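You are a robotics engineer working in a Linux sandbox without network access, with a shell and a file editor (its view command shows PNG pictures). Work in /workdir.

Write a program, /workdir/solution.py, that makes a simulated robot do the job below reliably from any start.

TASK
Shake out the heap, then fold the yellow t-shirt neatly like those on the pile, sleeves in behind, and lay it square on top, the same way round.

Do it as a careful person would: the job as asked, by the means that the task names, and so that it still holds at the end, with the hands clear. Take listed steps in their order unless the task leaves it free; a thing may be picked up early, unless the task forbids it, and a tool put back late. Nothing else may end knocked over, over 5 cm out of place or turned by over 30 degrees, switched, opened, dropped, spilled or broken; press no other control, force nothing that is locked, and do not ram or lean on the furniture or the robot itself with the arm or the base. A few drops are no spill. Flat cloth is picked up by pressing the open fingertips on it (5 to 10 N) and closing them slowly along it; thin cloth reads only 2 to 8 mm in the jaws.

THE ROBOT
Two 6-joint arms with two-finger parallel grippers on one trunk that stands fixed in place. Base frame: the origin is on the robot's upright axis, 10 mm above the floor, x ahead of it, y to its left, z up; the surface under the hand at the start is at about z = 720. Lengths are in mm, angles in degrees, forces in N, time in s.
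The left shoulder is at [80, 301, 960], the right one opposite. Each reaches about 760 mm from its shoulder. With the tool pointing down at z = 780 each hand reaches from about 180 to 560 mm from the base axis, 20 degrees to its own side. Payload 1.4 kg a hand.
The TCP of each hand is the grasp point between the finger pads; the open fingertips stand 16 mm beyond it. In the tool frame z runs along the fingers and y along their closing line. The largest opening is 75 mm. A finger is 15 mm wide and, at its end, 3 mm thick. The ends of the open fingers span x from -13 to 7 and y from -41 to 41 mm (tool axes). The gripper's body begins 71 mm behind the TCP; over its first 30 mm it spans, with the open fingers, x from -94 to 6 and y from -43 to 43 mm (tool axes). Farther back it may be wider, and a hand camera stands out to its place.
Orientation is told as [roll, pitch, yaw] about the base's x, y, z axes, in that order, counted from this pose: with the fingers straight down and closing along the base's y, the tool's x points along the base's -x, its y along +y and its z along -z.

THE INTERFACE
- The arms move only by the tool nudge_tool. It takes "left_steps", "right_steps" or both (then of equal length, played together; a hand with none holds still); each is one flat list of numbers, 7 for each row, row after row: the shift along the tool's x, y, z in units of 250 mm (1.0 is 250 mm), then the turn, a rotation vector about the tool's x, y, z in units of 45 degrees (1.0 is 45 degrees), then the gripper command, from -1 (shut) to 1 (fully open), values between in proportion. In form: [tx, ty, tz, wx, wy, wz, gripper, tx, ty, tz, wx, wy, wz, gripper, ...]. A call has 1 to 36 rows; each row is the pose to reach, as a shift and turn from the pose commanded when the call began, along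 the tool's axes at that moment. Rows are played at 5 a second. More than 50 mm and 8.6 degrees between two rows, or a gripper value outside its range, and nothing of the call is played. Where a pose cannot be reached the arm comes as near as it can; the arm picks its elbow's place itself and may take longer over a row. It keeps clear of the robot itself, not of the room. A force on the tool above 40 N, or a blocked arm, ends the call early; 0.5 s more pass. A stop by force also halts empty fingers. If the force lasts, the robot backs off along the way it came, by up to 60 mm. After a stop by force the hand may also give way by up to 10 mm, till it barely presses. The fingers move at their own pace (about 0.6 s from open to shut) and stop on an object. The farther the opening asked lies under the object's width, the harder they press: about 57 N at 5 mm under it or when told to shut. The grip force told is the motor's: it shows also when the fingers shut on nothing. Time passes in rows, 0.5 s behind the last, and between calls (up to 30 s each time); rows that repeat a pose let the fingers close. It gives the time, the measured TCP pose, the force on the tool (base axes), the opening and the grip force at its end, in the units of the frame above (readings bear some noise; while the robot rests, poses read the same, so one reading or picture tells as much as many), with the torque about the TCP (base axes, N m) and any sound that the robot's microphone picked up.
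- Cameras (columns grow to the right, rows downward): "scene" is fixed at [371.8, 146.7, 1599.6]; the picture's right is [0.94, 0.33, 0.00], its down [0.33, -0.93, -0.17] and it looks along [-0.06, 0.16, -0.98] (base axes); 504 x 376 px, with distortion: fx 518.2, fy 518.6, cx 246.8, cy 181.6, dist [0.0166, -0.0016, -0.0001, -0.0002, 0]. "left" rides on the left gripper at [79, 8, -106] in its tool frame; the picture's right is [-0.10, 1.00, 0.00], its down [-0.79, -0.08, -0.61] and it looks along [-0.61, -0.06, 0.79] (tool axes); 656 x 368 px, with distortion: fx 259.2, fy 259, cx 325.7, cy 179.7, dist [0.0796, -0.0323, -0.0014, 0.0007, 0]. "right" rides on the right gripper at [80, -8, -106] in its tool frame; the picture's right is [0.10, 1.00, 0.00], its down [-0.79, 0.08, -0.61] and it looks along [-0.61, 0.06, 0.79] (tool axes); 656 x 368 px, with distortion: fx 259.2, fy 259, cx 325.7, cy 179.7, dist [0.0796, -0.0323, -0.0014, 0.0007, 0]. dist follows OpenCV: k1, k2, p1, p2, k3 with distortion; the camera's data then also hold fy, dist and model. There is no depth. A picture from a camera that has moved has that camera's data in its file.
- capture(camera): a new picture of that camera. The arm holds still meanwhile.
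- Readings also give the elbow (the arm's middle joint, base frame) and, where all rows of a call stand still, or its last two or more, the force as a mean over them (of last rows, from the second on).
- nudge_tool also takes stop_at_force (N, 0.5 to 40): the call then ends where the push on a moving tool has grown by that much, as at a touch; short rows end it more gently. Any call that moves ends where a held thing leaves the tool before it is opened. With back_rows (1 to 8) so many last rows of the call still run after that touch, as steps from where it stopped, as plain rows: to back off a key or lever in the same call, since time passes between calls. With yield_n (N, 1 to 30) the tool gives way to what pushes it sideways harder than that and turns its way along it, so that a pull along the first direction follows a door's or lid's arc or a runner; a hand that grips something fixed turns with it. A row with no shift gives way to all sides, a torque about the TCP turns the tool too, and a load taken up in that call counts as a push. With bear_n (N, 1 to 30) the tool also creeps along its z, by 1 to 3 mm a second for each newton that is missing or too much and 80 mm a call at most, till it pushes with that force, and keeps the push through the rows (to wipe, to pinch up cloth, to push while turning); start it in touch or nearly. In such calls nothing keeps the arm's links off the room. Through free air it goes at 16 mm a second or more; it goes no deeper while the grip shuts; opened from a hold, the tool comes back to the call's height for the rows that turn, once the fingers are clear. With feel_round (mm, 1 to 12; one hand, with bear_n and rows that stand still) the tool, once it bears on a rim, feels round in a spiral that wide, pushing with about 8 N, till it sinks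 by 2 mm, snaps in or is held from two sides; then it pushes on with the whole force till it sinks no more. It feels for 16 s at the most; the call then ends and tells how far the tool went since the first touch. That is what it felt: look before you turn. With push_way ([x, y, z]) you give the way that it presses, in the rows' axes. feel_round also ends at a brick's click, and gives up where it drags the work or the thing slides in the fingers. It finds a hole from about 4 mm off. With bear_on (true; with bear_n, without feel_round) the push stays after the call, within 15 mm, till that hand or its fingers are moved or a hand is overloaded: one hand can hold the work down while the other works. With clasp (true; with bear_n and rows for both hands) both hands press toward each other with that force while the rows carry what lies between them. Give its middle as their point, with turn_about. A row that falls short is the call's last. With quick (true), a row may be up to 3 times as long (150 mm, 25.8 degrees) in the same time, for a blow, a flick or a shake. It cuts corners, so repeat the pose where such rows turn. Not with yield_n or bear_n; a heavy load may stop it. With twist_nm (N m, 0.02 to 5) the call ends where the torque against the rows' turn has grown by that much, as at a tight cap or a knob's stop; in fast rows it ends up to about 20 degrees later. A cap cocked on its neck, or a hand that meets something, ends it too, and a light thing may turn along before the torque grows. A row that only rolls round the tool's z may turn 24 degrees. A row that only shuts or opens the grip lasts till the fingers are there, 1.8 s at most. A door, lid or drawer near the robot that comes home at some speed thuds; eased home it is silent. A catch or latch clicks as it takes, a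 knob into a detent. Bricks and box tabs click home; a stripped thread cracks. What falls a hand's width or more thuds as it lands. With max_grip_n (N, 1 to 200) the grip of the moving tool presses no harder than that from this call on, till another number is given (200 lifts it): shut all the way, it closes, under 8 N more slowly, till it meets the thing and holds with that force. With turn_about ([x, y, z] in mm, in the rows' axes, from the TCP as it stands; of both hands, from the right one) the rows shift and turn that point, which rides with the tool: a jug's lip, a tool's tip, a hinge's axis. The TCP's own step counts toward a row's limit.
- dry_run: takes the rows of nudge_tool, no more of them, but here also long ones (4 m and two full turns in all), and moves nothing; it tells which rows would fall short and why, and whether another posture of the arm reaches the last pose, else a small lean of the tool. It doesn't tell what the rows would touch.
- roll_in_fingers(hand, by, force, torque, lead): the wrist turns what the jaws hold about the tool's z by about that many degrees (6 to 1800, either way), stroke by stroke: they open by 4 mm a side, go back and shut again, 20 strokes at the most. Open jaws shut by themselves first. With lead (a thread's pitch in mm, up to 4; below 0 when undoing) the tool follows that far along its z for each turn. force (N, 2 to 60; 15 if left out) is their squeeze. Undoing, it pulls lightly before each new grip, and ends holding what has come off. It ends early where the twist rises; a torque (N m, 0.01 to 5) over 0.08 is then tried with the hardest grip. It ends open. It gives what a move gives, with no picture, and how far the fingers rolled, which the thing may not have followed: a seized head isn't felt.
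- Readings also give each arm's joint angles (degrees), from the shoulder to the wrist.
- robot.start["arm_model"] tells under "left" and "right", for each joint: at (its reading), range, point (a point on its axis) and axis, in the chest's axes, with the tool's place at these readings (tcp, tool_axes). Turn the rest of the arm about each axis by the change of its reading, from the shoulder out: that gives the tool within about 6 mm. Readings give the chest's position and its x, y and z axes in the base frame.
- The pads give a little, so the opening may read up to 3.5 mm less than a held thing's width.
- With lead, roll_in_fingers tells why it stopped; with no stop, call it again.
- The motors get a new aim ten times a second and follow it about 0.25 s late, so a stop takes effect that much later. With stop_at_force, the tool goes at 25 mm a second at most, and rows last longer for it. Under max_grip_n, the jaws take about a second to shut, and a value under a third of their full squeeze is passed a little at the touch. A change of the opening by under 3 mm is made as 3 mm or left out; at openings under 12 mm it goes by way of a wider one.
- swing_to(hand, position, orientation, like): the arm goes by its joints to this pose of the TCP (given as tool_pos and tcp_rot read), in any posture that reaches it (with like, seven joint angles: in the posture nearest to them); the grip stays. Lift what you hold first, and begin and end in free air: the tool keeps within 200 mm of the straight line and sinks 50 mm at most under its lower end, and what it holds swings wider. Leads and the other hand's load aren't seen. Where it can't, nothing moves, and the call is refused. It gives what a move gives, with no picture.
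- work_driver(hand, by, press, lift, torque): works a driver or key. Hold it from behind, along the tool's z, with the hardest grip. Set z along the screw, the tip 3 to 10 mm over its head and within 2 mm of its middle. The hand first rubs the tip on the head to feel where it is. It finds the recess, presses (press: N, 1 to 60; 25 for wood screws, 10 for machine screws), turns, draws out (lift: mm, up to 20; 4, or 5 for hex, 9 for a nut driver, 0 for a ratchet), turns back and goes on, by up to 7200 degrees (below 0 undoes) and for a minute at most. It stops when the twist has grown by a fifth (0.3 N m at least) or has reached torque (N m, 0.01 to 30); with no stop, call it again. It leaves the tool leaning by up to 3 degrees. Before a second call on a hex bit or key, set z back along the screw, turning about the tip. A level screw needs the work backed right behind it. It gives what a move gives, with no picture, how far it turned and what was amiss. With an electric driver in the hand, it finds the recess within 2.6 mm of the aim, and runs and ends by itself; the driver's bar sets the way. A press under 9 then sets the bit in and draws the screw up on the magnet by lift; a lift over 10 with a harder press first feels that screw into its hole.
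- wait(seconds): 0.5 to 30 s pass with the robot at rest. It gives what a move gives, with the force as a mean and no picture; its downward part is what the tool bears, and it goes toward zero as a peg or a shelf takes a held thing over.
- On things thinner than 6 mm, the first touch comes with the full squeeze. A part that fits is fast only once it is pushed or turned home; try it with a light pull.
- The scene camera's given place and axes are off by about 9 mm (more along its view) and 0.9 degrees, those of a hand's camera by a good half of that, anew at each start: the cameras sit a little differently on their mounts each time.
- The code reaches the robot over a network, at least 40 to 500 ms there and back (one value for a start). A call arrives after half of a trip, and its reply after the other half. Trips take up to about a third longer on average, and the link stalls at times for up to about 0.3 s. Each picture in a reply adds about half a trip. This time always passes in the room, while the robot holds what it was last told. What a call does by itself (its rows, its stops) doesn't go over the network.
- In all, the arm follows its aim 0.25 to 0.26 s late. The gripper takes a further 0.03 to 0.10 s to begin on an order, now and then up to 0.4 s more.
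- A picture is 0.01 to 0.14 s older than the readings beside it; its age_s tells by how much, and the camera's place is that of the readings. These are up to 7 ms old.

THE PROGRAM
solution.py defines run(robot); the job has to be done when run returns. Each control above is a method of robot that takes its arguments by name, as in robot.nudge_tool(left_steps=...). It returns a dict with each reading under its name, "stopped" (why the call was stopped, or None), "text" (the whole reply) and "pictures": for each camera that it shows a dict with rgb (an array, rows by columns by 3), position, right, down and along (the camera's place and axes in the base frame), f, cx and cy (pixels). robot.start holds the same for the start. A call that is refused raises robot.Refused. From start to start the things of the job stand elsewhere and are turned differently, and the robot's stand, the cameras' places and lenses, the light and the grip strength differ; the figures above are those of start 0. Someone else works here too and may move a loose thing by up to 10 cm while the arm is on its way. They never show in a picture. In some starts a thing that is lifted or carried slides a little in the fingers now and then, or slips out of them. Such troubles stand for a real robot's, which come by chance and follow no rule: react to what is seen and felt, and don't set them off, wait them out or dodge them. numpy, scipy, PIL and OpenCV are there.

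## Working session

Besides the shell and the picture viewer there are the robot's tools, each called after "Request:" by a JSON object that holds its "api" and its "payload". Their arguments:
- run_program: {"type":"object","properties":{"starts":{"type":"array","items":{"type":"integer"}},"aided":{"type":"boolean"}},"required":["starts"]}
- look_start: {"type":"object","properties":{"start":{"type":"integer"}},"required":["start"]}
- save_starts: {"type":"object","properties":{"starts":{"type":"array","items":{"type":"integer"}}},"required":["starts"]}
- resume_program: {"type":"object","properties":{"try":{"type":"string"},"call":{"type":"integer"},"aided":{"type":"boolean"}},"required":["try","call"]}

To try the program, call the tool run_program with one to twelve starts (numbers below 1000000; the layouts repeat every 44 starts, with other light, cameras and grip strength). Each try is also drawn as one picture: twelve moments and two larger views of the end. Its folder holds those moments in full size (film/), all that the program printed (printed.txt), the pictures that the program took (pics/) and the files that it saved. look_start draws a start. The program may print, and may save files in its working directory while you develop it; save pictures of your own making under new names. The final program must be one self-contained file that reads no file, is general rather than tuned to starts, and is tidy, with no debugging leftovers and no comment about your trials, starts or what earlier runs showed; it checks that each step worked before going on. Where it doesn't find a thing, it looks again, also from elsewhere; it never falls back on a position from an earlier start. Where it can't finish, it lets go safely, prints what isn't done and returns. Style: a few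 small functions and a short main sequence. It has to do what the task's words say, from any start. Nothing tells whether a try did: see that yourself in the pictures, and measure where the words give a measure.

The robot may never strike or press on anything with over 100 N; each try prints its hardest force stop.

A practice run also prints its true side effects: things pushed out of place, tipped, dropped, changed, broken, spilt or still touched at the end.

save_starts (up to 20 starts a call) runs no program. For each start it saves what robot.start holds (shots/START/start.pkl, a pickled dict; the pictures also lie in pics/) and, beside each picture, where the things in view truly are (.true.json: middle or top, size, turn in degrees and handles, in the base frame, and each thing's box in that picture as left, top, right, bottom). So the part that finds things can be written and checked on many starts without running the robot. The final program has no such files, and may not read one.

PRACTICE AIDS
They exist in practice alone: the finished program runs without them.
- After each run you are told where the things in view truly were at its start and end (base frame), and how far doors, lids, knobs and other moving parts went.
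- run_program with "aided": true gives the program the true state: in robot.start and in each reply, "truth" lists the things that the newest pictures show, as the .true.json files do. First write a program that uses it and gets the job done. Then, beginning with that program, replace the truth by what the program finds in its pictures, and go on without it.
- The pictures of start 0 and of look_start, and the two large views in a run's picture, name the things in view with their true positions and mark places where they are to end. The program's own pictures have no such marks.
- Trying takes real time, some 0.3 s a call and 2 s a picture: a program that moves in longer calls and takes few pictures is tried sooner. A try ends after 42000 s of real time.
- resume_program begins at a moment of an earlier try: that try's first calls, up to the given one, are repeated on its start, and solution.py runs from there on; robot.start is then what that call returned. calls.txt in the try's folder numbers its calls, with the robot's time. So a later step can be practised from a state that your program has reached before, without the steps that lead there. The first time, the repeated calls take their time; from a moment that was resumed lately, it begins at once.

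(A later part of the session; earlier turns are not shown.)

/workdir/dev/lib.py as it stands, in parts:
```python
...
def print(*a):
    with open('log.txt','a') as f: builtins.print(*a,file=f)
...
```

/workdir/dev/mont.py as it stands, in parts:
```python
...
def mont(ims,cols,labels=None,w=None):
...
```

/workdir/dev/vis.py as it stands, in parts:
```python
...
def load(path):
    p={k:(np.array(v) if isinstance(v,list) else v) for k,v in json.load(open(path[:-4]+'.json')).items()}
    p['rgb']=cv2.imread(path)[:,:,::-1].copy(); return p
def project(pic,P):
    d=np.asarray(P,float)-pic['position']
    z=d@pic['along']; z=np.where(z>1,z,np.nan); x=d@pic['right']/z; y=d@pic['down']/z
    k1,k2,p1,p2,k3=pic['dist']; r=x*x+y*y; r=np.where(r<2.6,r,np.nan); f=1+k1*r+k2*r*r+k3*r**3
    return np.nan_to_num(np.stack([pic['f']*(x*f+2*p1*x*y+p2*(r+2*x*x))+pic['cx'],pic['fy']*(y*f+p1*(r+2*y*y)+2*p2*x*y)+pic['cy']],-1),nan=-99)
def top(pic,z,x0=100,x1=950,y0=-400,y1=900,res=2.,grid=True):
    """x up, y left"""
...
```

View /workdir/view/a.png

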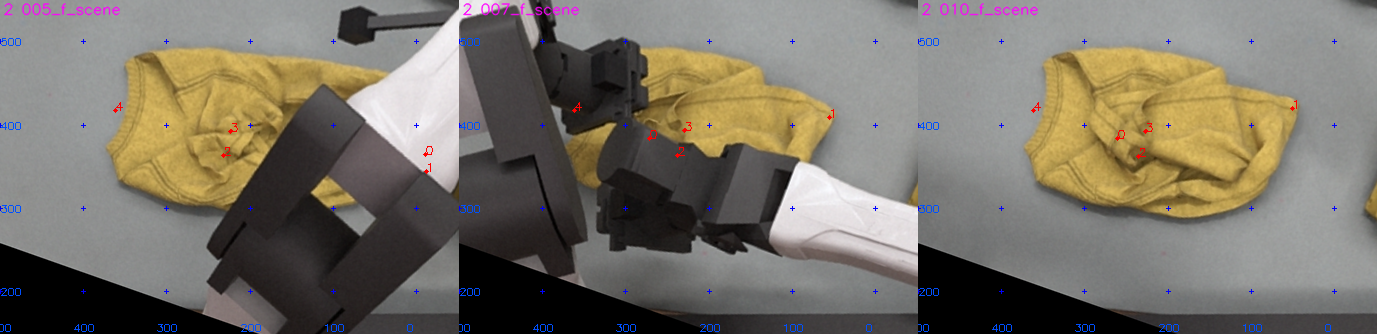

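```bash
cd /workdir; sed -n '/^def main/,$p' runs/013_start2/solution.py; python3 dev/calfit.py
```

```text
0 before 4.9 x [  0.    0.6  -0.3   0.5  -0.7  -1.8  -0.3  -0.5  -0.4   2.5   4.7  -7.1 -10.1   5.6   0.5]
    [ 0.4 -0.5 -0.5  0.2 -0.2 -0.2  0.6 -0.  -0.5  0.5  0.   0.3 -0.3  0.8 -1.2 -0.9  0.4  0.5]
    [-0.8 -0.1  0.5 -0.4  1.2  1.5 -1.  -0.4 -0.5 -0.3  0.2  0.2  0.3  0.8 -0.  -0.4  4.2 -0.6]
1 before 14.2 x [-0.  -0.4 -1.8  1.   1.   1.6 -0.3 -0.3 -1.6 23.1 -0.5 -1.3  9.4 -8.8 20.9]
    [-0.9 -4.7 -4.1 -0.4  0.9 -1.   0.9  2.3  0.7 -1.8 -1.5  2.1  0.4  2.1 -3.9  3.8 -6.8  1.5]
    [ -7.2   0.1   0.6   1.2   1.8  -2.    5.6   0.9  -0.4   0.9  -3.9   1.6  -1.3   1.4  -0.5  -2.3  10.4 -38.9]
2 before 8.9 x [ 0.   0.3 -0.4 -0.4  0.5  1.8 -0.   0.  -0.  -0.   0.4  0.4 -4.3  5.2  2.1]
    [ 0.4 -0.  -0.5 -0.1 -1.2  0.7 -0.3 -0.3  0.6  0.4  0.4  0.1 -0.3  0.5  0.9 -1.8  0.3 -0.1]
    [-0.9  0.   0.5  0.4  0.7 -0.3 -0.2 -0.  -0.  -0.4 -0.3 -0.2  0.4  0.1  0.5 -0.4  0.5 -0.2]
3 before 9.2 x [  0.    0.2   0.6  -2.   -3.4  -4.3   0.1  -0.2  -0.   -0.7   0.2  -3.1 -14.9  -3.6  -2.5]
    [ 1.1  1.6  0.5 -1.  -1.2  0.9 -0.2 -1.5 -0.   0.5 -0.3 -2.   0.2  0.6  0.5 -0.8  0.5 -0.2]
    [ 0.1  1.1  0.6 -1.2 -1.5  1.   0.3 -2.   0.  -0.3 -1.4 -1.   1.1  1.5  0.8 -1.   0.7  0.3]
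12 before 13.8 x [  0.    1.3  -0.9   1.8   0.4   1.5  -0.6   0.3   0.1   1.7   3.2   3.  -11.1   7.    0.6]
    [ -1.7   0.5  -1.4  -0.6   1.6   2.3  -0.7  -0.9   2.6   0.2   0.2  -2.5  -1.8   0.9   0.1 109.7  -1.2  -2.3]
    [ -1.   -0.2   1.4   2.8  -2.3   2.1  -0.    0.8   0.7  -0.9  -0.3  -1.4  -0.4  -0.1  -0.7 -65.    2.3  14. ]
17 before 13.4 x [-0.   0.4 -0.1 -2.5 -0.5 -0.5 -0.4  0.  -0.   2.4  2.3  2.1 -5.4 -2.8 -1.3]
    [ 0.5  1.1 -0.7 -0.1 -0.1 -0.5 -0.1 -0.1 -0.1 -0.6  0.4 -0.7  0.2 -0.4  0.7  0.7 -1.5  1.4]
    [-0.2 -0.5  0.3  0.   0.4  0.2  0.1 -0.4  0.4 -0.2 -0.  -0.1  0.3  0.   0.8  0.5 -1.5  0.3]
19 before 10.1 x [ 0.   1.2 -0.8  0.4  1.4 -0.3 -0.3  0.1 -0.   3.6  0.6 -1.2 -6.1  3.   3.2]
    [ -0.   -1.3  -0.2  -0.1  -0.5  -0.1  -0.2  -0.1   1.6   1.1   0.3 -11.1   0.9   1.3   0.8  -2.6  -0.2   0.7]
    [-0.3  0.3  1.4 -0.1 -0.3  0.   1.8 -1.2 46.4 -0.2 -1.4 27.5 -1.8 -0.5 -0.2  1.7 -0.4 -0.6]
```

```bash
cd /workdir; python3 - <<'E'
import sys,json,pickle; sys.path.insert(0,'dev')
from vis import *; from mont import mont
ims=[]
for s in range(20):
    st=pickle.load(open(f'shots/{s}/start.pkl','rb'))
    th=[]
    for c in ('scene','left','right'): th+=json.load(open(f'shots/{s}/pics/000_{c}.true.json'))['things']
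    p=max([t for t in th if 'folded' in t['name']],key=lambda t:t['centre'][2]); h=[t for t in th if t['name']=='yellow t-shirt'][0]; bk=[t for t in th if 'basket' in t['name']]
    print(s,'pile',p['centre'],p['yaw']+90,'heap',h['centre'],'basket',[(b['centre'],b['yaw'],b['size']) for b in bk[:1]],'L',np.round(st['left_tool_pos']),'R',np.round(st['right_tool_pos']))
    ims.append(top(load(f'shots/{s}/pics/000_scene.png'),h['own_corners'][0][2],100,800,-400,600,4.,grid=False))
cv2.imwrite('view/a.png',mont(ims,5,list(range(20))))
E
```

```text
0 pile [356.0, -78.0, 752.0] -15.0 heap [441.0, 305.0, 752.0] basket [] L [292. 310. 991.] R [265.  47. 961.]
1 pile [367.0, -92.0, 756.0] -5.0 heap [437.0, 291.0, 756.0] basket [] L [312. 336. 966.] R [272.   8. 965.]
2 pile [338.0, -150.0, 764.0] -25.0 heap [433.0, 175.0, 765.0] basket [] L [310. 324. 975.] R [272.   7. 974.]
3 pile [391.0, -192.0, 756.0] 13.0 heap [459.0, 178.0, 757.0] basket [] L [341. 285. 966.] R [272. -12. 966.]
4 pile [342.0, -133.0, 758.0] 3.0 heap [438.0, 285.0, 759.0] basket [] L [254. 372. 969.] R [270.  58. 966.]
5 pile [347.0, -103.0, 769.0] 1.0 heap [407.0, 230.0, 769.0] basket [] L [298. 319. 980.] R [272.  15. 977.]
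6 pile [385.0, -64.0, 769.0] -5.0 heap [460.0, 333.0, 769.0] basket [] L [ 288.  421. 1005.] R [271.   5. 979.]
7 pile [319.0, -70.0, 771.0] -13.0 heap [401.0, 321.0, 771.0] basket [] L [254. 303. 981.] R [271.  27. 980.]
8 pile [322.0, -106.0, 752.0] 23.0 heap [431.0, 269.0, 753.0] basket [] L [ 248.  304. 1005.] R [268.  40. 961.]
9 pile [403.0, -84.0, 763.0] -13.0 heap [476.0, 313.0, 764.0] basket [] L [294. 367. 974.] R [272.  22. 972.]
10 pile [380.0, -83.0, 765.0] 31.0 heap [459.0, 261.0, 766.0] basket [] L [253. 304. 976.] R [272.   4. 974.]
11 pile [312.0, -91.0, 753.0] -4.0 heap [403.0, 302.0, 754.0] basket [([651.0, 4.0, 765.0], -94.0, [330.0, 260.0, 85.0])] L [312. 465. 963.] R [270.  40. 963.]
12 pile [362.0, 49.0, 752.0] -26.0 heap [444.0, 323.0, 752.0] basket [] L [266. 371. 962.] R [268.  50. 960.]
13 pile [386.0, 31.0, 760.0] -14.0 heap [456.0, 337.0, 760.0] basket [] L [278. 360. 970.] R [273.   2. 970.]
14 pile [344.0, -106.0, 753.0] 3.0 heap [369.0, 302.0, 754.0] basket [] L [ 313.  371. 1013.] R [268.  45. 967.]
15 pile [303.0, -72.0, 755.0] -17.0 heap [413.0, 278.0, 755.0] basket [] L [ 283.  334. 1000.] R [269.  48. 963.]
16 pile [425.0, -104.0, 759.0] 16.0 heap [422.0, 298.0, 760.0] basket [] L [300. 388. 970.] R [269.  32. 970.]
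17 pile [351.0, -211.0, 756.0] 11.0 heap [433.0, 193.0, 757.0] basket [] L [ 302.  309. 1032.] R [273.   9. 965.]
18 pile [350.0, 23.0, 765.0] -19.0 heap [384.0, 325.0, 766.0] basket [([659.0, -27.0, 777.0], -86.0, [330.0, 260.0, 85.0])] L [282. 310. 976.] R [272.   9. 975.]
19 pile [382.0, -12.0, 753.0] 16.0 heap [468.0, 332.0, 754.0] basket [] L [ 281.  368. 1013.] R [272.  15. 963.]
```

View /workdir/view/a.png

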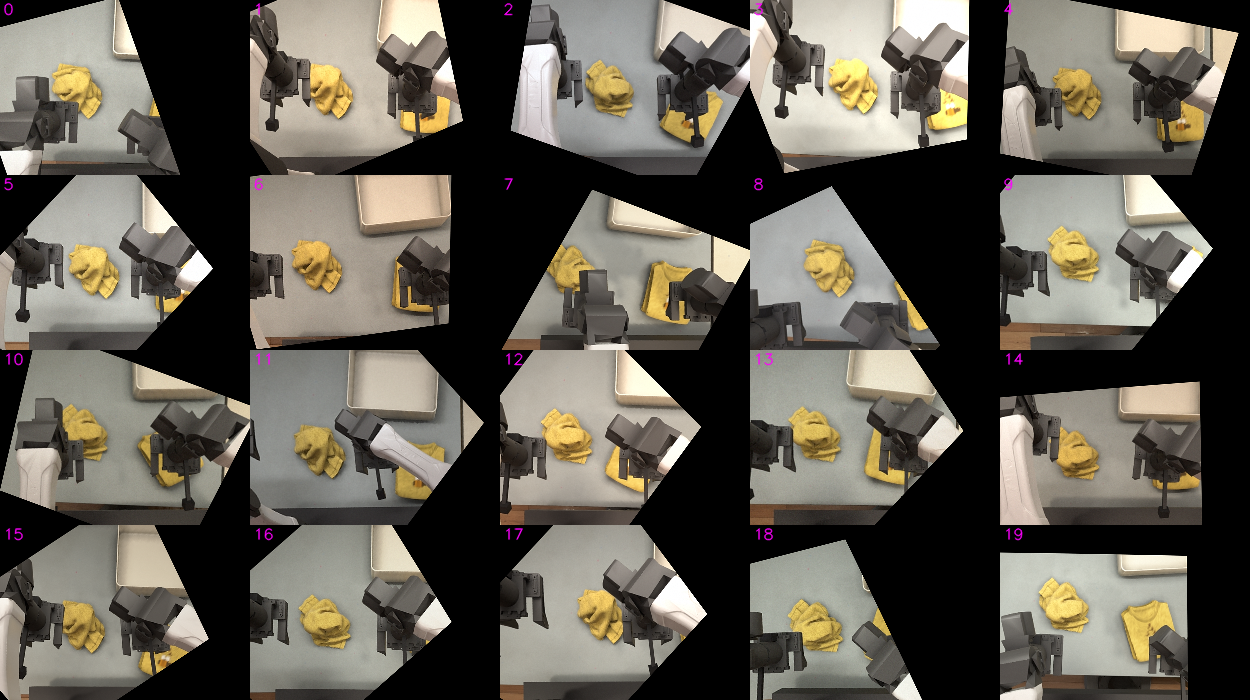

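```bash
cd /workdir; python3 - <<'E'
import sys,json,pickle; sys.path.insert(0,'dev')
from vis import *; from mont import mont
from scipy.spatial.transform import Rotation as Rot
ims=[]
for c in ('left','right'):
    A=np.array([cv2.imread(f'shots/{s}/pics/000_{c}.png') for s in range(20)])
    ims.append(A[0].copy())
    ims.append(np.median(A,0).astype(np.uint8))
    st=pickle.load(open(f'shots/0/start.pkl','rb')); R=Rot.from_euler('xyz',st[c+'_tcp_rot'],degrees=True).as_matrix()@np.diag([-1,1,-1]); p=load(f'shots/0/pics/000_{c}.png')
    for sg in (1,-1):
        P=np.array([[x,sg*y,z] for x,y,z in [(-16,33,24),(12,33,24),(12,46,24),(-16,46,24),(12,30,-50),(12,62,-50),(-60,30,-60),(-60,62,-60)]])@R.T+st[c+'_tool_pos']
        uv=project(p,P); print(uv.round().tolist())
        for im in ims[-2:]: cv2.polylines(im,[cv2.convexHull(uv.astype(np.int32))],True,(0,0,255))
cv2.imwrite('view/a.png',mont(ims,2))
E
```

```text
[[382.0, 169.0], [384.0, 127.0], [408.0, 124.0], [404.0, 167.0], [415.0, 232.0], [525.0, 227.0], [405.0, 358.0], [480.0, 357.0]]
[[275.0, 177.0], [264.0, 137.0], [241.0, 139.0], [255.0, 179.0], [231.0, 244.0], [135.0, 251.0], [273.0, 362.0], [205.0, 366.0]]
[[377.0, 176.0], [388.0, 137.0], [411.0, 139.0], [397.0, 178.0], [421.0, 241.0], [516.0, 248.0], [380.0, 359.0], [447.0, 363.0]]
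[[272.0, 168.0], [270.0, 126.0], [246.0, 124.0], [250.0, 166.0], [241.0, 229.0], [135.0, 223.0], [249.0, 354.0], [175.0, 352.0]]
```

View /workdir/view/a.png

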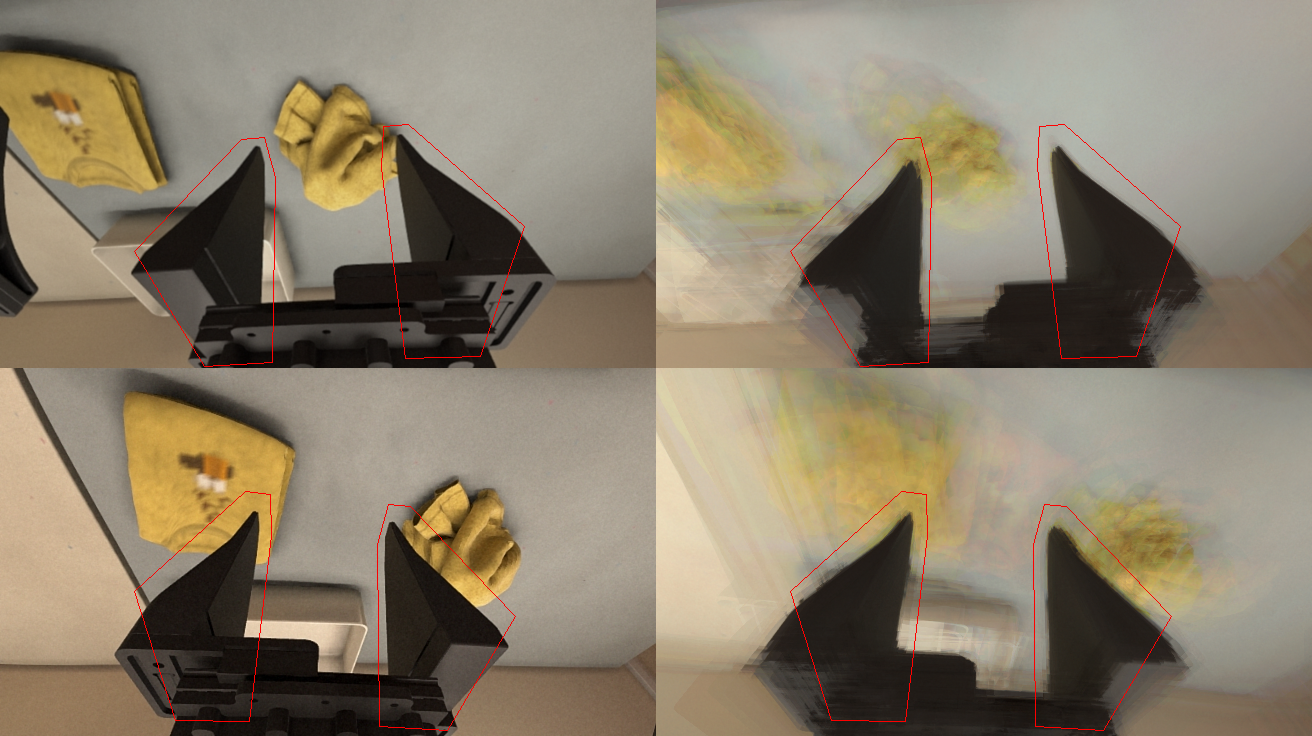

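```bash
cd /workdir; sed -n '/^def run/,$p' runs/013_start2/solution.py; cat shots/0/pics/000_left.json; echo; cat shots/0/pics/000_left.true.json | head -c 1500; python3 - <<'E'
import pickle
st=pickle.load(open('/workdir/shots/0/start.pkl','rb')); print(st.keys()); print({k:type(v) for k,v in st['pictures']['left'].items()})
E
```

```text
def run(robot):
    b=Bot(robot); rng=np.random.default_rng(1)
    b.move({'left':[W([270,500],280,20,10,75)],'right':[W([280,-200],280,40,10,75)]})
    P=[t for t in robot.capture(camera='right')['truth'] if t['name'].startswith('folded')]
    pc=np.array(max(P,key=lambda t:t['centre'][2])['centre'])+[-25,0,10]
    b.snap('home','left','right','scene')
    def views(a,n):
        out=[]
        while len(out)<n:
            xy=pc[:2]+rng.uniform([-150,-250],[250,450]); h=rng.uniform(110,340); yaw=azim(a,xy)+rng.uniform(-80,80); lean=rng.uniform(-15,40)
            tip=np.array([*xy,b.zt+h]); R=frames(yaw,lean)
            if xy[0]<280 or (xy[1]>100 and h<170) or (xy[0]>450 and h<150) or (a=='right' and xy[1]>150) or (a=='left' and xy[1]<-200): continue
            if int(lean) not in feasible(a,tip,yaw): continue
            cam=tip+R@[82,0,-122]
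            if cam[0]<200: continue
            d=R.T@(pc-cam); an=np.degrees(np.arctan2(-d[0],d[2])); la=np.degrees(np.arctan2(d[1],np.hypot(d[0],d[2])))
            if 12<an<26 and abs(la)<42: out.append((yaw,W(xy,h,yaw,lean,75)))
        return [w for _,w in sorted(out,key=lambda t:t[0])]
    T=[]
    def touch(a,xy,yaw):
        b.move({a:[W(h=max(170,b.at[a][2])),W(xy,170,yaw,0,40),W(h=25,lean=0)]})
        for w in (W(h=10,lean=0),W(h=0,press=4),W(press=8),W(press=12)):
            b.move({a:[w,dict(w)]}); T.append((a,xy,yaw,b.at[a].copy(),b.cmd[a],b.pose(a),b.r[a+'_wrist_force'],b.r[a+'_joint angles'],b.zt))
        b.move({a:[W(h=170)]})
    b.move({'right':[W([300,-480],250,0,10,75)]})
    for w in views('left',18): b.move({'left':[w]}); b.snap('cal','left')
    for xy,yaw in (((300,520),0),((450,560),20),((600,520),10),((680,400),0),((275,260),0)): touch('left',xy,yaw)
    b.move({'left':[W([330,330],310,0,10,75)]}); b.snap('look','left')
    b.move({'left':[W([220,640],250,60,10,75)]})
    for w in views('right',18): b.move({'right':[w]}); b.snap('cal','right')
    for xy,yaw in (((260,250),70),((250,320),72)): touch('right',xy,yaw)
    b.move({'right':[W([300,-480],250,0,10,75)]}); b.snap('clear','scene')
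    pickle.dump(T,open('touch.pkl','wb'))
{"position": [213.1, 319.1, 1097.0], "right": [0.1041, 0.9945, -0.0042], "down": [0.7871, -0.0798, 0.6117], "along": [0.608, -0.067, -0.7911], "f": 259.2, "cx": 325.7, "cy": 179.7, "fy": 259.0, "dist": [0.0796, -0.0323, -0.0014, 0.0007, 0], "model": "radial", "age_s": 0.046}
{"time_s": 0.0, "things": [{"name": "yellow t-shirt", "centre": [441.0, 305.0, 752.0], "corners": [[322.0, 261.0, 729.0], [394.0, 208.0, 722.0], [542.0, 373.0, 724.0], [495.0, 405.0, 724.0]], "top_z": 831.0, "own_corners": [[438.0, 384.0, 722.0], [445.0, 312.0, 722.0], [341.0, 258.0, 721.0], [519.0, 358.0, 721.0]], "lies_open": 0.2, "neck": [416.0, 222.0, 725.0], "box": [273, 79, 399, 211]}, {"name": "folded yellow t-shirt", "centre": [356.0, -78.0, 752.0], "size": [189.0, 229.0, 21.0], "yaw": -105.0, "tilt": 0, "foot_top_z": [741.0, 762.0], "box": [-13, 51, 158, 193]}, {"name": "folded yellow t-shirt", "centre": [366.0, -79.0, 730.0], "size": [189.0, 229.0, 21.0], "yaw": -108.0, "tilt": 0, "foot_top_z": [718.0, 743.0], "box": [4, 50, 168, 187]}]}dict_keys(['stopped', 'text', 'time_s', 'left_tool_pos', 'left_tcp_rot', 'left_wrist_force', 'left_moment', 'left_gripper_width', 'left_finger_force', 'left_joint angles', 'left_elbow', 'right_tool_pos', 'right_tcp_rot', 'right_wrist_force', 'right_moment', 'right_gripper_width', 'right_finger_force', 'right_joint angles', 'right_elbow', 'chest position', 'chest axes', 'pictures', 'arm_model'])
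{'position': <class 'numpy.ndarray'>, 'right': <class 'numpy.ndarray'>, 'down': <class 'numpy.ndarray'>, 'along': <class 'numpy.ndarray'>, 'f': <class 'float'>, 'cx': <class 'float'>, 'cy': <class 'float'>, 'fy': <class 'float'>, 'dist': <class 'numpy.ndarray'>, 'model': <class 'str'>, 'age_s': <class 'float'>, 'rgb': <class 'numpy.ndarray'>}
```

```bash
cd /workdir; mkdir -p src; cat > src/a_geometry.py <<'E'
"""Shake out a heaped t-shirt, fold it with the sleeves behind and lay it on the pile."""
import cv2
import numpy as np
from scipy import ndimage
from scipy.optimize import least_squares
from scipy.spatial.transform import Rotation

LEFT, RIGHT = HANDS = ("left", "right")
ARM_BASE = {LEFT: np.array([60.0, 300.0]), RIGHT: np.array([60.0, -300.0])}
SHOULDER_OUT, SHOULDER_Z, UPPER_ARM, FOREARM, WRIST_LINK = 20.0, 960.0, 264.0, 252.2, 74.0
JOINT_MIN = np.array([-130, -80, 16, -70, -80, -110])
JOINT_MAX = np.array([130, 110, 156, 96, 80, 110])
TIP = np.array([-3.0, 0.0, 16.0])  # fingertips from the TCP, tool axes
WRIST = np.array([-41.0, 0.0, -182.3])  # wrist from the fingertips
LENS = np.array([82.0, 0.0, -122.0])  # hand camera from the fingertips
DOWN = np.diag([-1.0, 1.0, -1.0])
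OPEN = 75.0


class Failed(Exception):
    """A step did not work."""


# ---------------------------------------------------------------- geometry

def heading(degrees):
    return np.array([np.cos(np.radians(degrees)), np.sin(np.radians(degrees))])


def bearing(vector):
    return float(np.degrees(np.arctan2(vector[1], vector[0])))


def wrap(degrees):
    return (degrees + 180) % 360 - 180


def length(vector):
    return np.linalg.norm(vector, axis=-1)


def tool_axes(yaw, lean, roll=0.0):
    """Fingers down and turned by yaw; their tips then point ahead by lean and to the left by roll."""
    angles = np.stack(np.broadcast_arrays(yaw, -np.asarray(lean), roll), -1)
    return Rotation.from_euler("ZYX", angles, degrees=True).as_matrix() @ DOWN


def joints_for(hand, tip, axes):
    """The arm's joint angles for a pose of the fingertips."""
    wrist = tip + axes @ WRIST
    away = wrist[..., :2] - ARM_BASE[hand]
    swing = np.arctan2(away[..., 1], away[..., 0])
    cos, sin = np.cos(swing)[..., None], np.sin(swing)[..., None]
    out = cos * axes[..., 0, :] + sin * axes[..., 1, :]
    across = cos * axes[..., 1, :] - sin * axes[..., 0, :]
    pitch = np.arctan2(out[..., 2], -axes[..., 2, 2])
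    r = length(away) - SHOULDER_OUT - WRIST_LINK * np.sin(pitch)
    z = wrist[..., 2] - SHOULDER_Z + WRIST_LINK * np.cos(pitch)
    elbow = np.arccos(np.clip((r * r + z * z - UPPER_ARM ** 2 - FOREARM ** 2) / (2 * UPPER_ARM * FOREARM), -1, 1))
    shoulder = np.arctan2(r, z) - np.arctan2(FOREARM * np.sin(elbow), UPPER_ARM + FOREARM * np.cos(elbow))
    return np.degrees(np.stack([swing, shoulder, elbow, np.pi - pitch - shoulder - elbow,
                                np.arcsin(np.clip(across[..., 2], -1, 1)),
                                np.arctan2(-across[..., 0], across[..., 1])], -1))


def pose_for(hand, joints):
    """The pose of the fingertips at these joint angles."""
    swing, shoulder, elbow, nod, tilt, spin = joints
    pitch = 180 - shoulder - elbow - nod
    z, r = UPPER_ARM * heading(shoulder) + FOREARM * heading(shoulder + elbow) + WRIST_LINK * heading(180 - pitch)
    axes = tool_axes(swing, pitch, tilt) @ Rotation.from_euler("z", -spin, degrees=True).as_matrix()
    wrist = np.append(ARM_BASE[hand] + (SHOULDER_OUT + r) * heading(swing), SHOULDER_Z + z)
    return wrist - axes @ WRIST, axes


def bent(hand, tip, axes, by):
    """The pose that results where each joint stands off by a few degrees."""
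    return pose_for(hand, joints_for(hand, tip, axes) + by)

E
cat > src/b_vision.py <<'E'

# ---------------------------------------------------------------- pictures

def project(picture, place, axes, points):
    """Pixels of points, for a camera at that place with those axes; far outside where out of view."""
    local = (points - place) @ axes
    depth = np.maximum(local[..., 2], 1e-3)
    x, y = local[..., 0] / depth, local[..., 1] / depth
    k1, k2, p1, p2, k3 = picture["dist"]
    r = np.minimum(x * x + y * y, 2.6)
    scale = 1 + k1 * r + k2 * r * r + k3 * r ** 3
    x, y = np.clip(x, -3, 3), np.clip(y, -3, 3)
    return np.stack([picture["f"] * (x * scale + 2 * p1 * x * y + p2 * (r + 2 * x * x)) + picture["cx"],
                     picture["fy"] * (y * scale + 2 * p2 * x * y + p1 * (r + 2 * y * y)) + picture["cy"]], -1)
E
cat > dev/cal2.py <<'E'
import sys,json,glob,pickle; sys.path.insert(0,'/workdir/dev')
from vis import load; from mont import mont
exec(open('src/a_geometry.py').read()+open('src/b_vision.py').read())
np.set_printoptions(suppress=True,precision=1,linewidth=170)
def rd(r,a):
    R=Rotation.from_euler('xyz',r[a+'_tcp_rot'],degrees=True).as_matrix()@DOWN; return np.array(r[a+'_tool_pos'])+R@TIP,R
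def topv(p,c,half):
    g=np.arange(-half,half+1.); P=np.stack([*np.meshgrid(g,g,indexing='ij'),np.zeros((len(g),)*2)],-1)+c
    uv=project(p,p['position'],p['C'],P).astype(np.float32); return cv2.remap(p['rgb'],uv[...,0],uv[...,1],cv2.INTER_CUBIC),uv
DATA={}
for s in (0,1,2,3,12,17,19):
    th=[]
    for c in ('scene','left','right'): th+=json.load(open(f'shots/{s}/pics/000_{c}.true.json'))['things']
    t0=max([t for t in th if 'folded' in t['name']],key=lambda t:t['centre'][2]); c=np.array(t0['centre'])+[*(-45*heading(t0['yaw']+90)),8]
    V=[]
    for a in ('right','left'):
        for f in sorted(glob.glob(f'runs/013_start{s}/*cal_{a}.png')):
            p=load(f); p['a']=a; p['C']=np.array([p['right'],p['down'],p['along']]).T; p['tip'],p['R']=rd(p['r'],a); V.append(p)
    ref=min(V,key=lambda p:length(p['position'][:2]-c[:2])+p['position'][2]/4)
    im,_=topv(ref,c,80); d=length(cv2.GaussianBlur(im,(0,0),2)-np.median(im[40:-40,40:-40],(0,1))); d=cv2.GaussianBlur(d,(0,0),14)[50:-50,50:-50]
    i,j=np.array(np.unravel_index(d.argmax(),d.shape))+50; T=im[i-30:i+31,j-30:j+31]
    for p in V:
        im,uv=topv(p,c,100); m=cv2.matchTemplate(im,T,cv2.TM_CCOEFF_NORMED); i,j=np.unravel_index(m.argmax(),m.shape); p['uv']=uv[i+30,j+30]; p['ncc']=m.max()
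    DATA[s]=([{k:v for k,v in p.items() if k!='rgb'} for p in V],c,t0)
    print(s,np.array([p['ncc']*10 for p in V]))
pickle.dump(DATA,open('dev/caldata.pkl','wb'))
E
python3 dev/cal2.py
cat > dev/cal3.py <<'E'
import pickle
exec(open('src/a_geometry.py').read()+open('src/b_vision.py').read())
np.set_printoptions(suppress=True,precision=1,linewidth=170)
DATA=pickle.load(open('dev/caldata.pkl','rb'))
def fit(V,c,sig):
    n=len(sig)
    def res(x):
        out=[]
        for p in V:
            e=x[:n] if p['a']=='left' else x[n:2*n]
            q=joints_for(p['a'],p['tip'],p['R']); d=e[:6].copy(); pitch=180-q[1:4].sum()
            d[3]+=e[12]*np.sin(np.radians(pitch)); d[4]+=e[13]*np.sin(np.radians(q[4])); d[1]+=e[14]*(np.sin(np.radians(q[1]))-.4)
            tip,R=pose_for(p['a'],q+d)
            pos=tip+R@(p['R'].T@(p['position']-p['tip'])+e[9:12]); C=R@Rotation.from_rotvec(e[6:9],degrees=True).as_matrix()@p['R'].T@p['C']
            out.append(project(p,pos,C,c+x[-3:])-p['uv'])
        return np.r_[np.ravel(out)/1.,x[:n]/sig,x[n:2*n]/sig]
    return least_squares(res,np.zeros(2*n+3),loss='soft_l1',f_scale=2)
if __name__=='__main__':
  for name,ex in (('const',[.01]*3),('sag',[2,2,2])):
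    print(name)
    for s,(V,c,t0) in DATA.items():
        V=[p for p in V if p['ncc']>.75]
        r=fit(V,c,np.array([.5,.7,.7,2,2,2,.3,.3,.3,3,3,3]+ex)); e=r.fun[:2*len(V)]
        U=heading(t0['yaw']+90); d=r.x[-3:]
        print(s,'rms %.1f'%np.sqrt((e**2).mean()),'pt',np.array([d[:2]@U,d[:2]@[-U[1],U[0]],d[2]])); print('    L',r.x[:15]); print('    R',r.x[15:30])
E
python3 dev/cal3.py
```

```text
0 [10.   9.9  9.8  9.7  9.9  9.9  9.8  9.7  9.9  9.9  9.7  9.9  9.9  9.9  9.9  9.9  9.9  6. ]
1 [10.   9.8  9.7  9.6  9.8  9.7  9.8  9.8  9.7  9.8  9.6  9.8  9.6  9.8  9.8  9.6  9.8  6.1]
2 [ 9.8  9.7  9.8  9.9 10.   9.8  9.9  9.8  9.9  9.8  9.9  9.8  9.8  9.7  9.9  9.9  9.8  9.8]
3 [ 9.7  9.9  9.8  9.6 10.   9.4  9.9  9.6  9.7  9.8  9.7  9.6  9.8  9.8  9.9  9.8  9.8  9.7]
12 [10.   9.8  9.6  9.7  9.7  9.3  9.9  9.5  8.8  9.5  9.4  9.3  9.   8.5  9.7  5.7  9.8  6. ]
17 [ 9.9  9.8  9.8  9.9  9.9 10.   9.9  9.9  9.8  9.6  9.9  9.8  9.8  9.8  9.8  9.8  9.8  9.7]
19 [ 3.7  2.7  3.2  2.8  3.   3.1  3.7  2.8  2.7  2.7  2.8  4.3  2.8  3.   2.7  3.4 10.   9.6]
const
0 rms 0.6 pt [ -9.4 -11.2   1.9]
    L [ 0.   0.3 -0.3  1.  -0.7 -2.3  0.5 -0.2  0.1 -2.4 -1.9 -9.7  0.  -0.  -0. ]
    R [ 0.  0.  0.  0. -0. -0.  0.  0.  0.  0.  0.  0.  0.  0.  0.]
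1 rms 0.5 pt [-8.7 -7.7  2.4]
    L [ 0.   0.3 -0.2  1.5  2.3  1.4  0.  -0.4 -0.1 -3.7  0.8  3.3 -0.  -0.   0. ]
    R [-0.  0. -0.  0. -0. -0.  0. -0.  0.  0.  0. -0.  0.  0.  0.]
2 rms 0.5 pt [ 3.5 -9.3  0.4]
    L [ 0.   0.3 -0.4 -0.4  0.4  1.7 -0.   0.  -0.  -1.  -0.5  0.4 -0.  -0.   0. ]
    R [-0.  0.  0. -0. -0. -0. -0.  0. -0. -0. -0. -0.  0.  0.  0.]
3 rms 0.6 pt [ -3.1 -11.9  -5.8]
    L [ 0.   0.5  0.5 -2.1 -3.5 -4.2  0.1  0.   0.1  2.9 -0.6 -3.3  0.  -0.   0. ]
    R [-0. -0.  0. -0.  0. -0.  0.  0. -0. -0. -0. -0.  0.  0.  0.]
12 rms 0.8 pt [-10.4 -15.1  -0.6]
    L [-0.   0.7  0.1  1.7  0.1  0.4 -0.  -0.4  0.  -9.2 -0.9  3.6  0.   0.   0. ]
    R [ 0.  0. -0. -0.  0. -0. -0.  0.  0.  0.  0. -0.  0.  0.  0.]
17 rms 0.6 pt [  5.7 -13.3  -4.7]
    L [ 0.   0.5 -0.  -2.6 -0.5 -0.6  0.1 -0.3 -0.  -4.   2.6  0.5 -0.  -0.   0. ]
    R [-0.  0. -0. -0.  0. -0. -0. -0.  0.  0.  0.  0. -0.  0.  0.]
19 rms 0.0 pt [-40.3 -21.7  11.1]
    L [-0.   0.   0.   0.   0.4  0.4 -0.  -0.  -0.  -0.  -0.   0.1 -0.   0.   0. ]
    R [ 0.  0. -0.  0.  0. -0. -0. -0. -0. -0.  0.  0.  0.  0. -0.]
sag
0 rms 0.6 pt [-10.5  -8.7  -8. ]
    L [ 0.   0.5  0.1  0.8 -0.5 -2.3  0.3 -0.4  0.1 -2.2 -2.6 -2.5  1.7 -1.2  0.6]
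    R [-0.  0. -0. -0.  0.  0. -0. -0.  0.  0. -0.  0.  0. -0.  0.]
1 rms 0.5 pt [-9.4 -7.4  6.9]
    L [-0.   0.1 -0.2  1.7  2.3  1.5 -0.  -0.3 -0.1 -4.1  0.7  0.6 -0.6  0.3  0.1]
    R [ 0. -0.  0. -0.  0.  0. -0.  0. -0. -0. -0. -0.  0.  0.  0.]
2 rms 0.5 pt [ 2.3 -9.3  0.1]
    L [ 0.   0.2 -0.2 -0.3  0.4  1.7 -0.1 -0.1 -0.  -1.1 -1.1  0.5 -0.1 -0.3  0.1]
    R [ 0.  0.  0. -0. -0.  0.  0. -0.  0. -0.  0. -0.  0. -0.  0.]
3 rms 0.6 pt [-0.6 -4.8 -7.3]
    L [-0.   0.2  0.7 -1.8 -3.1 -3.9 -0.  -0.   0.1  1.8 -0.  -1.9  1.2 -0.5  0.8]
    R [ 0.  0.  0.  0.  0.  0. -0. -0. -0.  0. -0. -0.  0.  0. -0.]
12 rms 0.7 pt [ -9.  -13.1   5.4]
    L [ 0.   0.3 -0.3  2.   0.4  0.8  0.1 -0.4 -0.  -8.7 -0.8  3.4  0.3  0.9  0.6]
    R [ 0.  0.  0.  0.  0. -0.  0. -0. -0. -0. -0. -0.  0.  0.  0.]
17 rms 0.5 pt [  3.3 -11.8  -1.4]
    L [ 0.   0.1  0.3 -2.3 -0.6 -0.6 -0.  -0.3 -0.  -4.2  1.1 -1.2 -0.6  0.   0.2]
    R [ 0.  0.  0. -0.  0. -0.  0.  0. -0. -0.  0.  0.  0. -0.  0.]
19 rms 0.0 pt [-40.7 -21.4  11.3]
    L [ 0.   0.   0.   0.   0.3  0.2 -0.  -0.  -0.  -0.  -0.   0.  -0.   0.2  0.1]
    R [ 0. -0. -0. -0.  0. -0.  0.  0. -0. -0.  0. -0.  0. -0. -0.]
```

```bash
cd /workdir; ls runs/013_start19 | tail; cat runs/013_start19/printed.txt | tail -5; python3 - <<'E'
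import sys,json,glob; sys.path.insert(0,'dev')
from vis import *; from mont import mont
ims=[];lab=[]
for s in (0,1,2,3,7,12,17,19):
    for c in ('left','right'):
        p=load(glob.glob(f'runs/013_start{s}/*home_{c}.png')[0]); ims.append(top(p,p['zt']+(40 if c=='right' else 0),150,750,*((-450,350) if c=='right' else (0,800)),2.5)); lab.append(f'{s}{c}')
cv2.imwrite('view/a.png',mont(ims,4,lab))
E
```

```text
040_cal_left.png
042_cal_left.json
042_cal_left.png
calls.txt
film
film.png
log.txt
pics
printed.txt
solution.py
           ~~~~~~~~~~~~^^
Refused: row 1 steps farther than a row can; nothing movedTraceback (most recent call last):
  File "<stdin>", line 6, in <module>
IndexError: list index out of range
```

View /workdir/view/a.png

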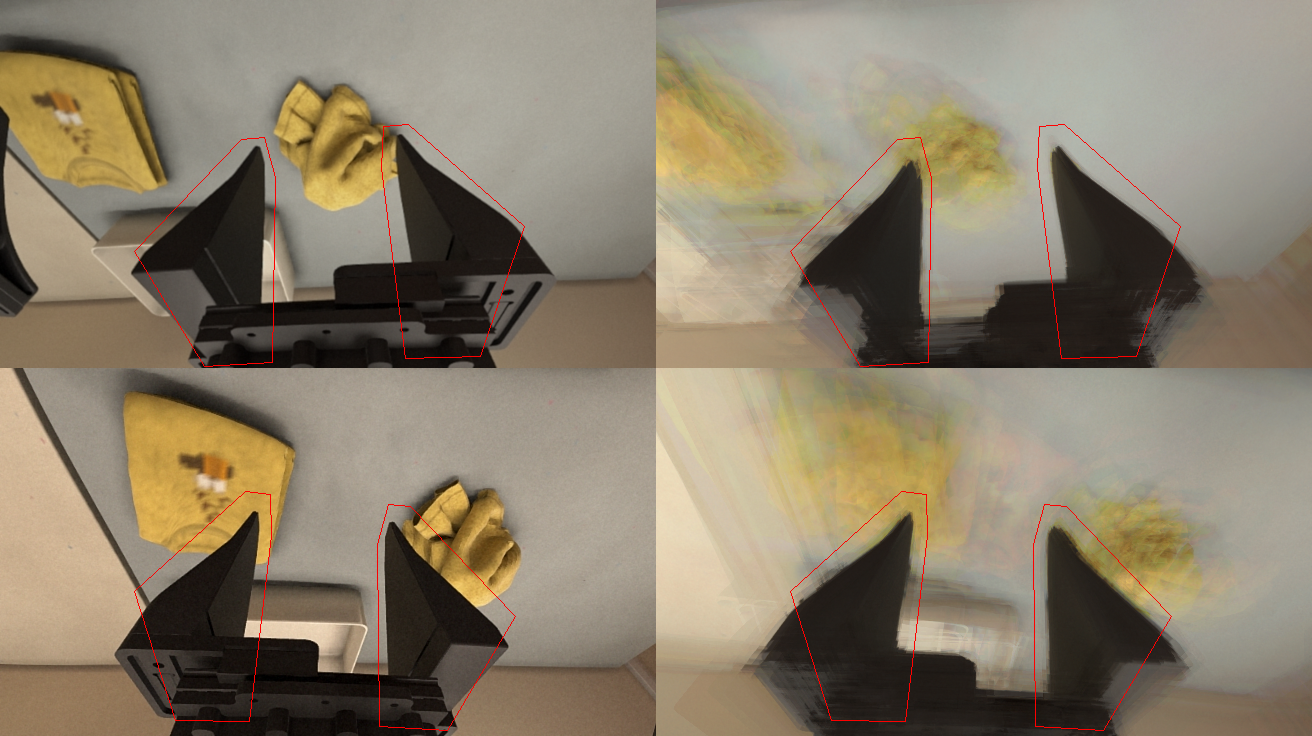

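```bash
cd /workdir; python3 - <<'E'
import sys,json,glob; sys.path.insert(0,'dev')
from vis import *; from mont import mont
ims=[];lab=[]
for s in (0,1,2,12,17,19):
    p=load(glob.glob(f'runs/013_start{s}/*home_right.png')[0]); ims.append(top(p,p['zt']+40,150,650,-400,250,2.5)); lab.append(f'{s}')
for f in sorted(glob.glob(f'runs/013_start19/*cal_left.png'))[-4:]:
    p=load(f); ims.append(top(p,p['zt']+40,150,650,-400,250,2.5)); lab.append(f[-16:])
cv2.imwrite('view/a.png',mont(ims,5,lab))
E
```

```text
(no output)
```

View /workdir/view/a.png

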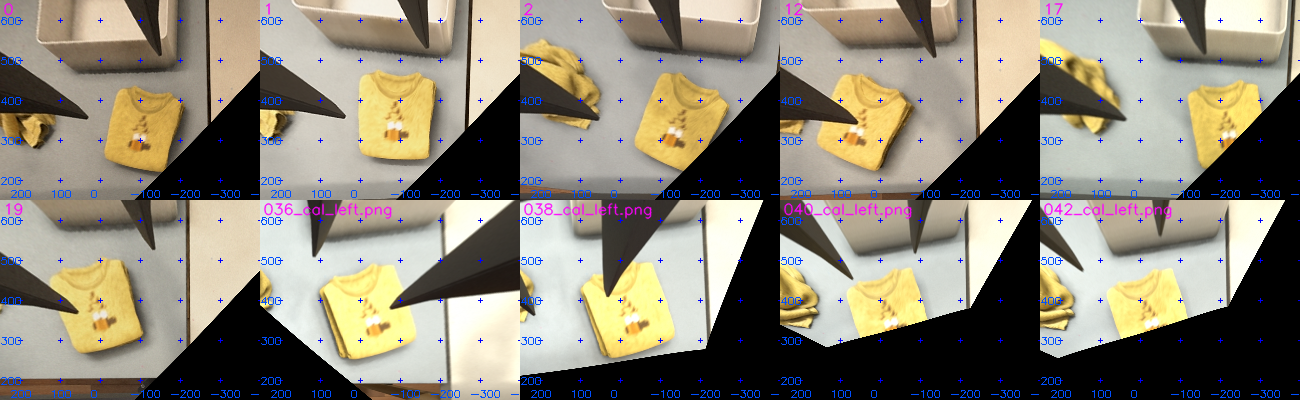

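```bash
cd /workdir; python3 - <<'E'
import sys,json,glob; sys.path.insert(0,'dev')
from vis import *; from mont import mont
from scipy import ndimage
for s in range(20):
    o=[]
    for c in ('left','right'):
        im=cv2.GaussianBlur(cv2.imread(f'shots/{s}/pics/000_{c}.png'),(0,0),.8).astype(float); b,g,r=im.transpose(2,0,1)
        y=(np.minimum(r,g)-b)/(np.maximum(r,g)+12); ra=(g-b)/np.maximum(r-b,1)
        m=(y>.27)&(ra>.6); inn=ndimage.binary_erosion(ndimage.binary_fill_holes(ndimage.binary_opening(m,iterations=3)),iterations=3); out=~ndimage.binary_dilation(inn,iterations=9)
        o.append((np.percentile(y[inn],[3,10,50]).round(2).tolist(),np.percentile(ra[inn],[3,50]).round(2).tolist(),np.percentile(y[out],[50,95,99.7]).round(2).tolist(),np.percentile(ra[out&(y>.15)],[50,90]).round(2).tolist() if (out&(y>.15)).sum()>300 else None) if inn.sum() else None)
    print(s,*o)
E
```

```text
0 ([0.35, 0.38, 0.4], [0.62, 0.7], [0.07, 0.17, 0.19], [0.55, 0.6]) ([0.33, 0.37, 0.4], [0.55, 0.67], [0.09, 0.18, 0.2], [0.52, 0.57])
1 ([0.36, 0.38, 0.41], [0.65, 0.72], [0.08, 0.17, 0.19], [0.58, 0.64]) ([0.33, 0.37, 0.4], [0.61, 0.71], [0.06, 0.15, 0.18], [0.55, 0.58])
2 ([0.33, 0.35, 0.38], [0.63, 0.69], [0.05, 0.15, 0.17], [0.48, 0.54]) ([0.31, 0.36, 0.4], [0.56, 0.7], [0.04, 0.14, 0.16], [0.53, 0.54])
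3 ([0.35, 0.36, 0.4], [0.66, 0.73], [0.05, 0.16, 0.17], [0.57, 0.62]) ([0.33, 0.38, 0.4], [0.62, 0.75], [0.07, 0.17, 0.18], [0.57, 0.61])
4 ([0.36, 0.37, 0.4], [0.67, 0.73], [0.05, 0.16, 0.19], [0.6, 0.67]) ([0.35, 0.4, 0.43], [0.64, 0.75], [0.07, 0.17, 0.21], [0.73, 0.77])
5 ([0.35, 0.36, 0.39], [0.65, 0.7], [0.06, 0.16, 0.17], [0.54, 0.6]) ([0.33, 0.38, 0.41], [0.6, 0.74], [0.06, 0.15, 0.17], [0.55, 0.59])
6 ([0.35, 0.36, 0.39], [0.64, 0.7], [0.07, 0.17, 0.19], [0.54, 0.57]) ([0.35, 0.39, 0.42], [0.63, 0.73], [0.1, 0.18, 0.2], [0.62, 0.69])
7 ([0.32, 0.36, 0.38], [0.54, 0.65], [0.08, 0.16, 0.19], [0.5, 0.53]) ([0.33, 0.38, 0.42], [0.67, 0.79], [0.06, 0.14, 0.16], [0.7, 0.73])
8 ([0.35, 0.36, 0.38], [0.62, 0.65], [0.06, 0.16, 0.18], [0.48, 0.51]) ([0.29, 0.37, 0.4], [0.56, 0.71], [0.04, 0.15, 0.17], [0.55, 0.57])
9 ([0.33, 0.36, 0.39], [0.63, 0.72], [0.06, 0.15, 0.18], [0.59, 0.68]) ([0.36, 0.38, 0.42], [0.64, 0.71], [0.09, 0.18, 0.23], [0.6, 0.67])
10 ([0.35, 0.38, 0.41], [0.69, 0.78], [0.02, 0.16, 0.23], [0.64, 0.76]) ([0.34, 0.38, 0.41], [0.6, 0.71], [0.08, 0.18, 0.21], [0.59, 0.65])
11 ([0.35, 0.37, 0.39], [0.67, 0.73], [0.03, 0.14, 0.16], [0.54, 0.57]) ([0.31, 0.37, 0.41], [0.56, 0.7], [0.08, 0.17, 0.19], [0.56, 0.64])
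12 ([0.33, 0.36, 0.39], [0.62, 0.73], [0.03, 0.13, 0.17], [0.57, 0.65]) ([0.33, 0.37, 0.4], [0.57, 0.68], [0.08, 0.17, 0.19], [0.53, 0.58])
13 ([0.35, 0.38, 0.4], [0.62, 0.71], [0.08, 0.17, 0.2], [0.59, 0.67]) ([0.35, 0.38, 0.42], [0.6, 0.7], [0.12, 0.19, 0.21], [0.63, 0.67])
14 ([0.35, 0.36, 0.38], [0.61, 0.64], [0.09, 0.17, 0.37], [0.46, 0.52]) ([0.34, 0.38, 0.41], [0.61, 0.72], [0.09, 0.17, 0.2], [0.57, 0.64])
15 ([0.36, 0.37, 0.39], [0.66, 0.71], [0.06, 0.15, 0.18], [0.57, 0.6]) ([0.36, 0.39, 0.41], [0.63, 0.69], [0.08, 0.18, 0.31], [0.55, 0.82])
16 ([0.33, 0.34, 0.38], [0.66, 0.74], [0.01, 0.13, 0.15], [0.6, 0.68]) ([0.33, 0.36, 0.4], [0.63, 0.72], [0.05, 0.16, 0.18], [0.57, 0.62])
17 ([0.37, 0.38, 0.4], [0.72, 0.77], [0.01, 0.16, 0.18], [0.63, 0.67]) ([0.34, 0.39, 0.42], [0.64, 0.77], [0.03, 0.16, 0.18], [0.62, 0.7])
18 ([0.34, 0.37, 0.4], [0.65, 0.74], [0.04, 0.15, 0.18], [0.6, 0.63]) ([0.35, 0.38, 0.42], [0.65, 0.73], [0.08, 0.18, 0.2], [0.62, 0.7])
19 ([0.32, 0.36, 0.38], [0.66, 0.76], [0.01, 0.14, 0.2], [0.6, 0.62]) ([0.33, 0.37, 0.41], [0.62, 0.72], [0.07, 0.17, 0.21], [0.58, 0.62])
```

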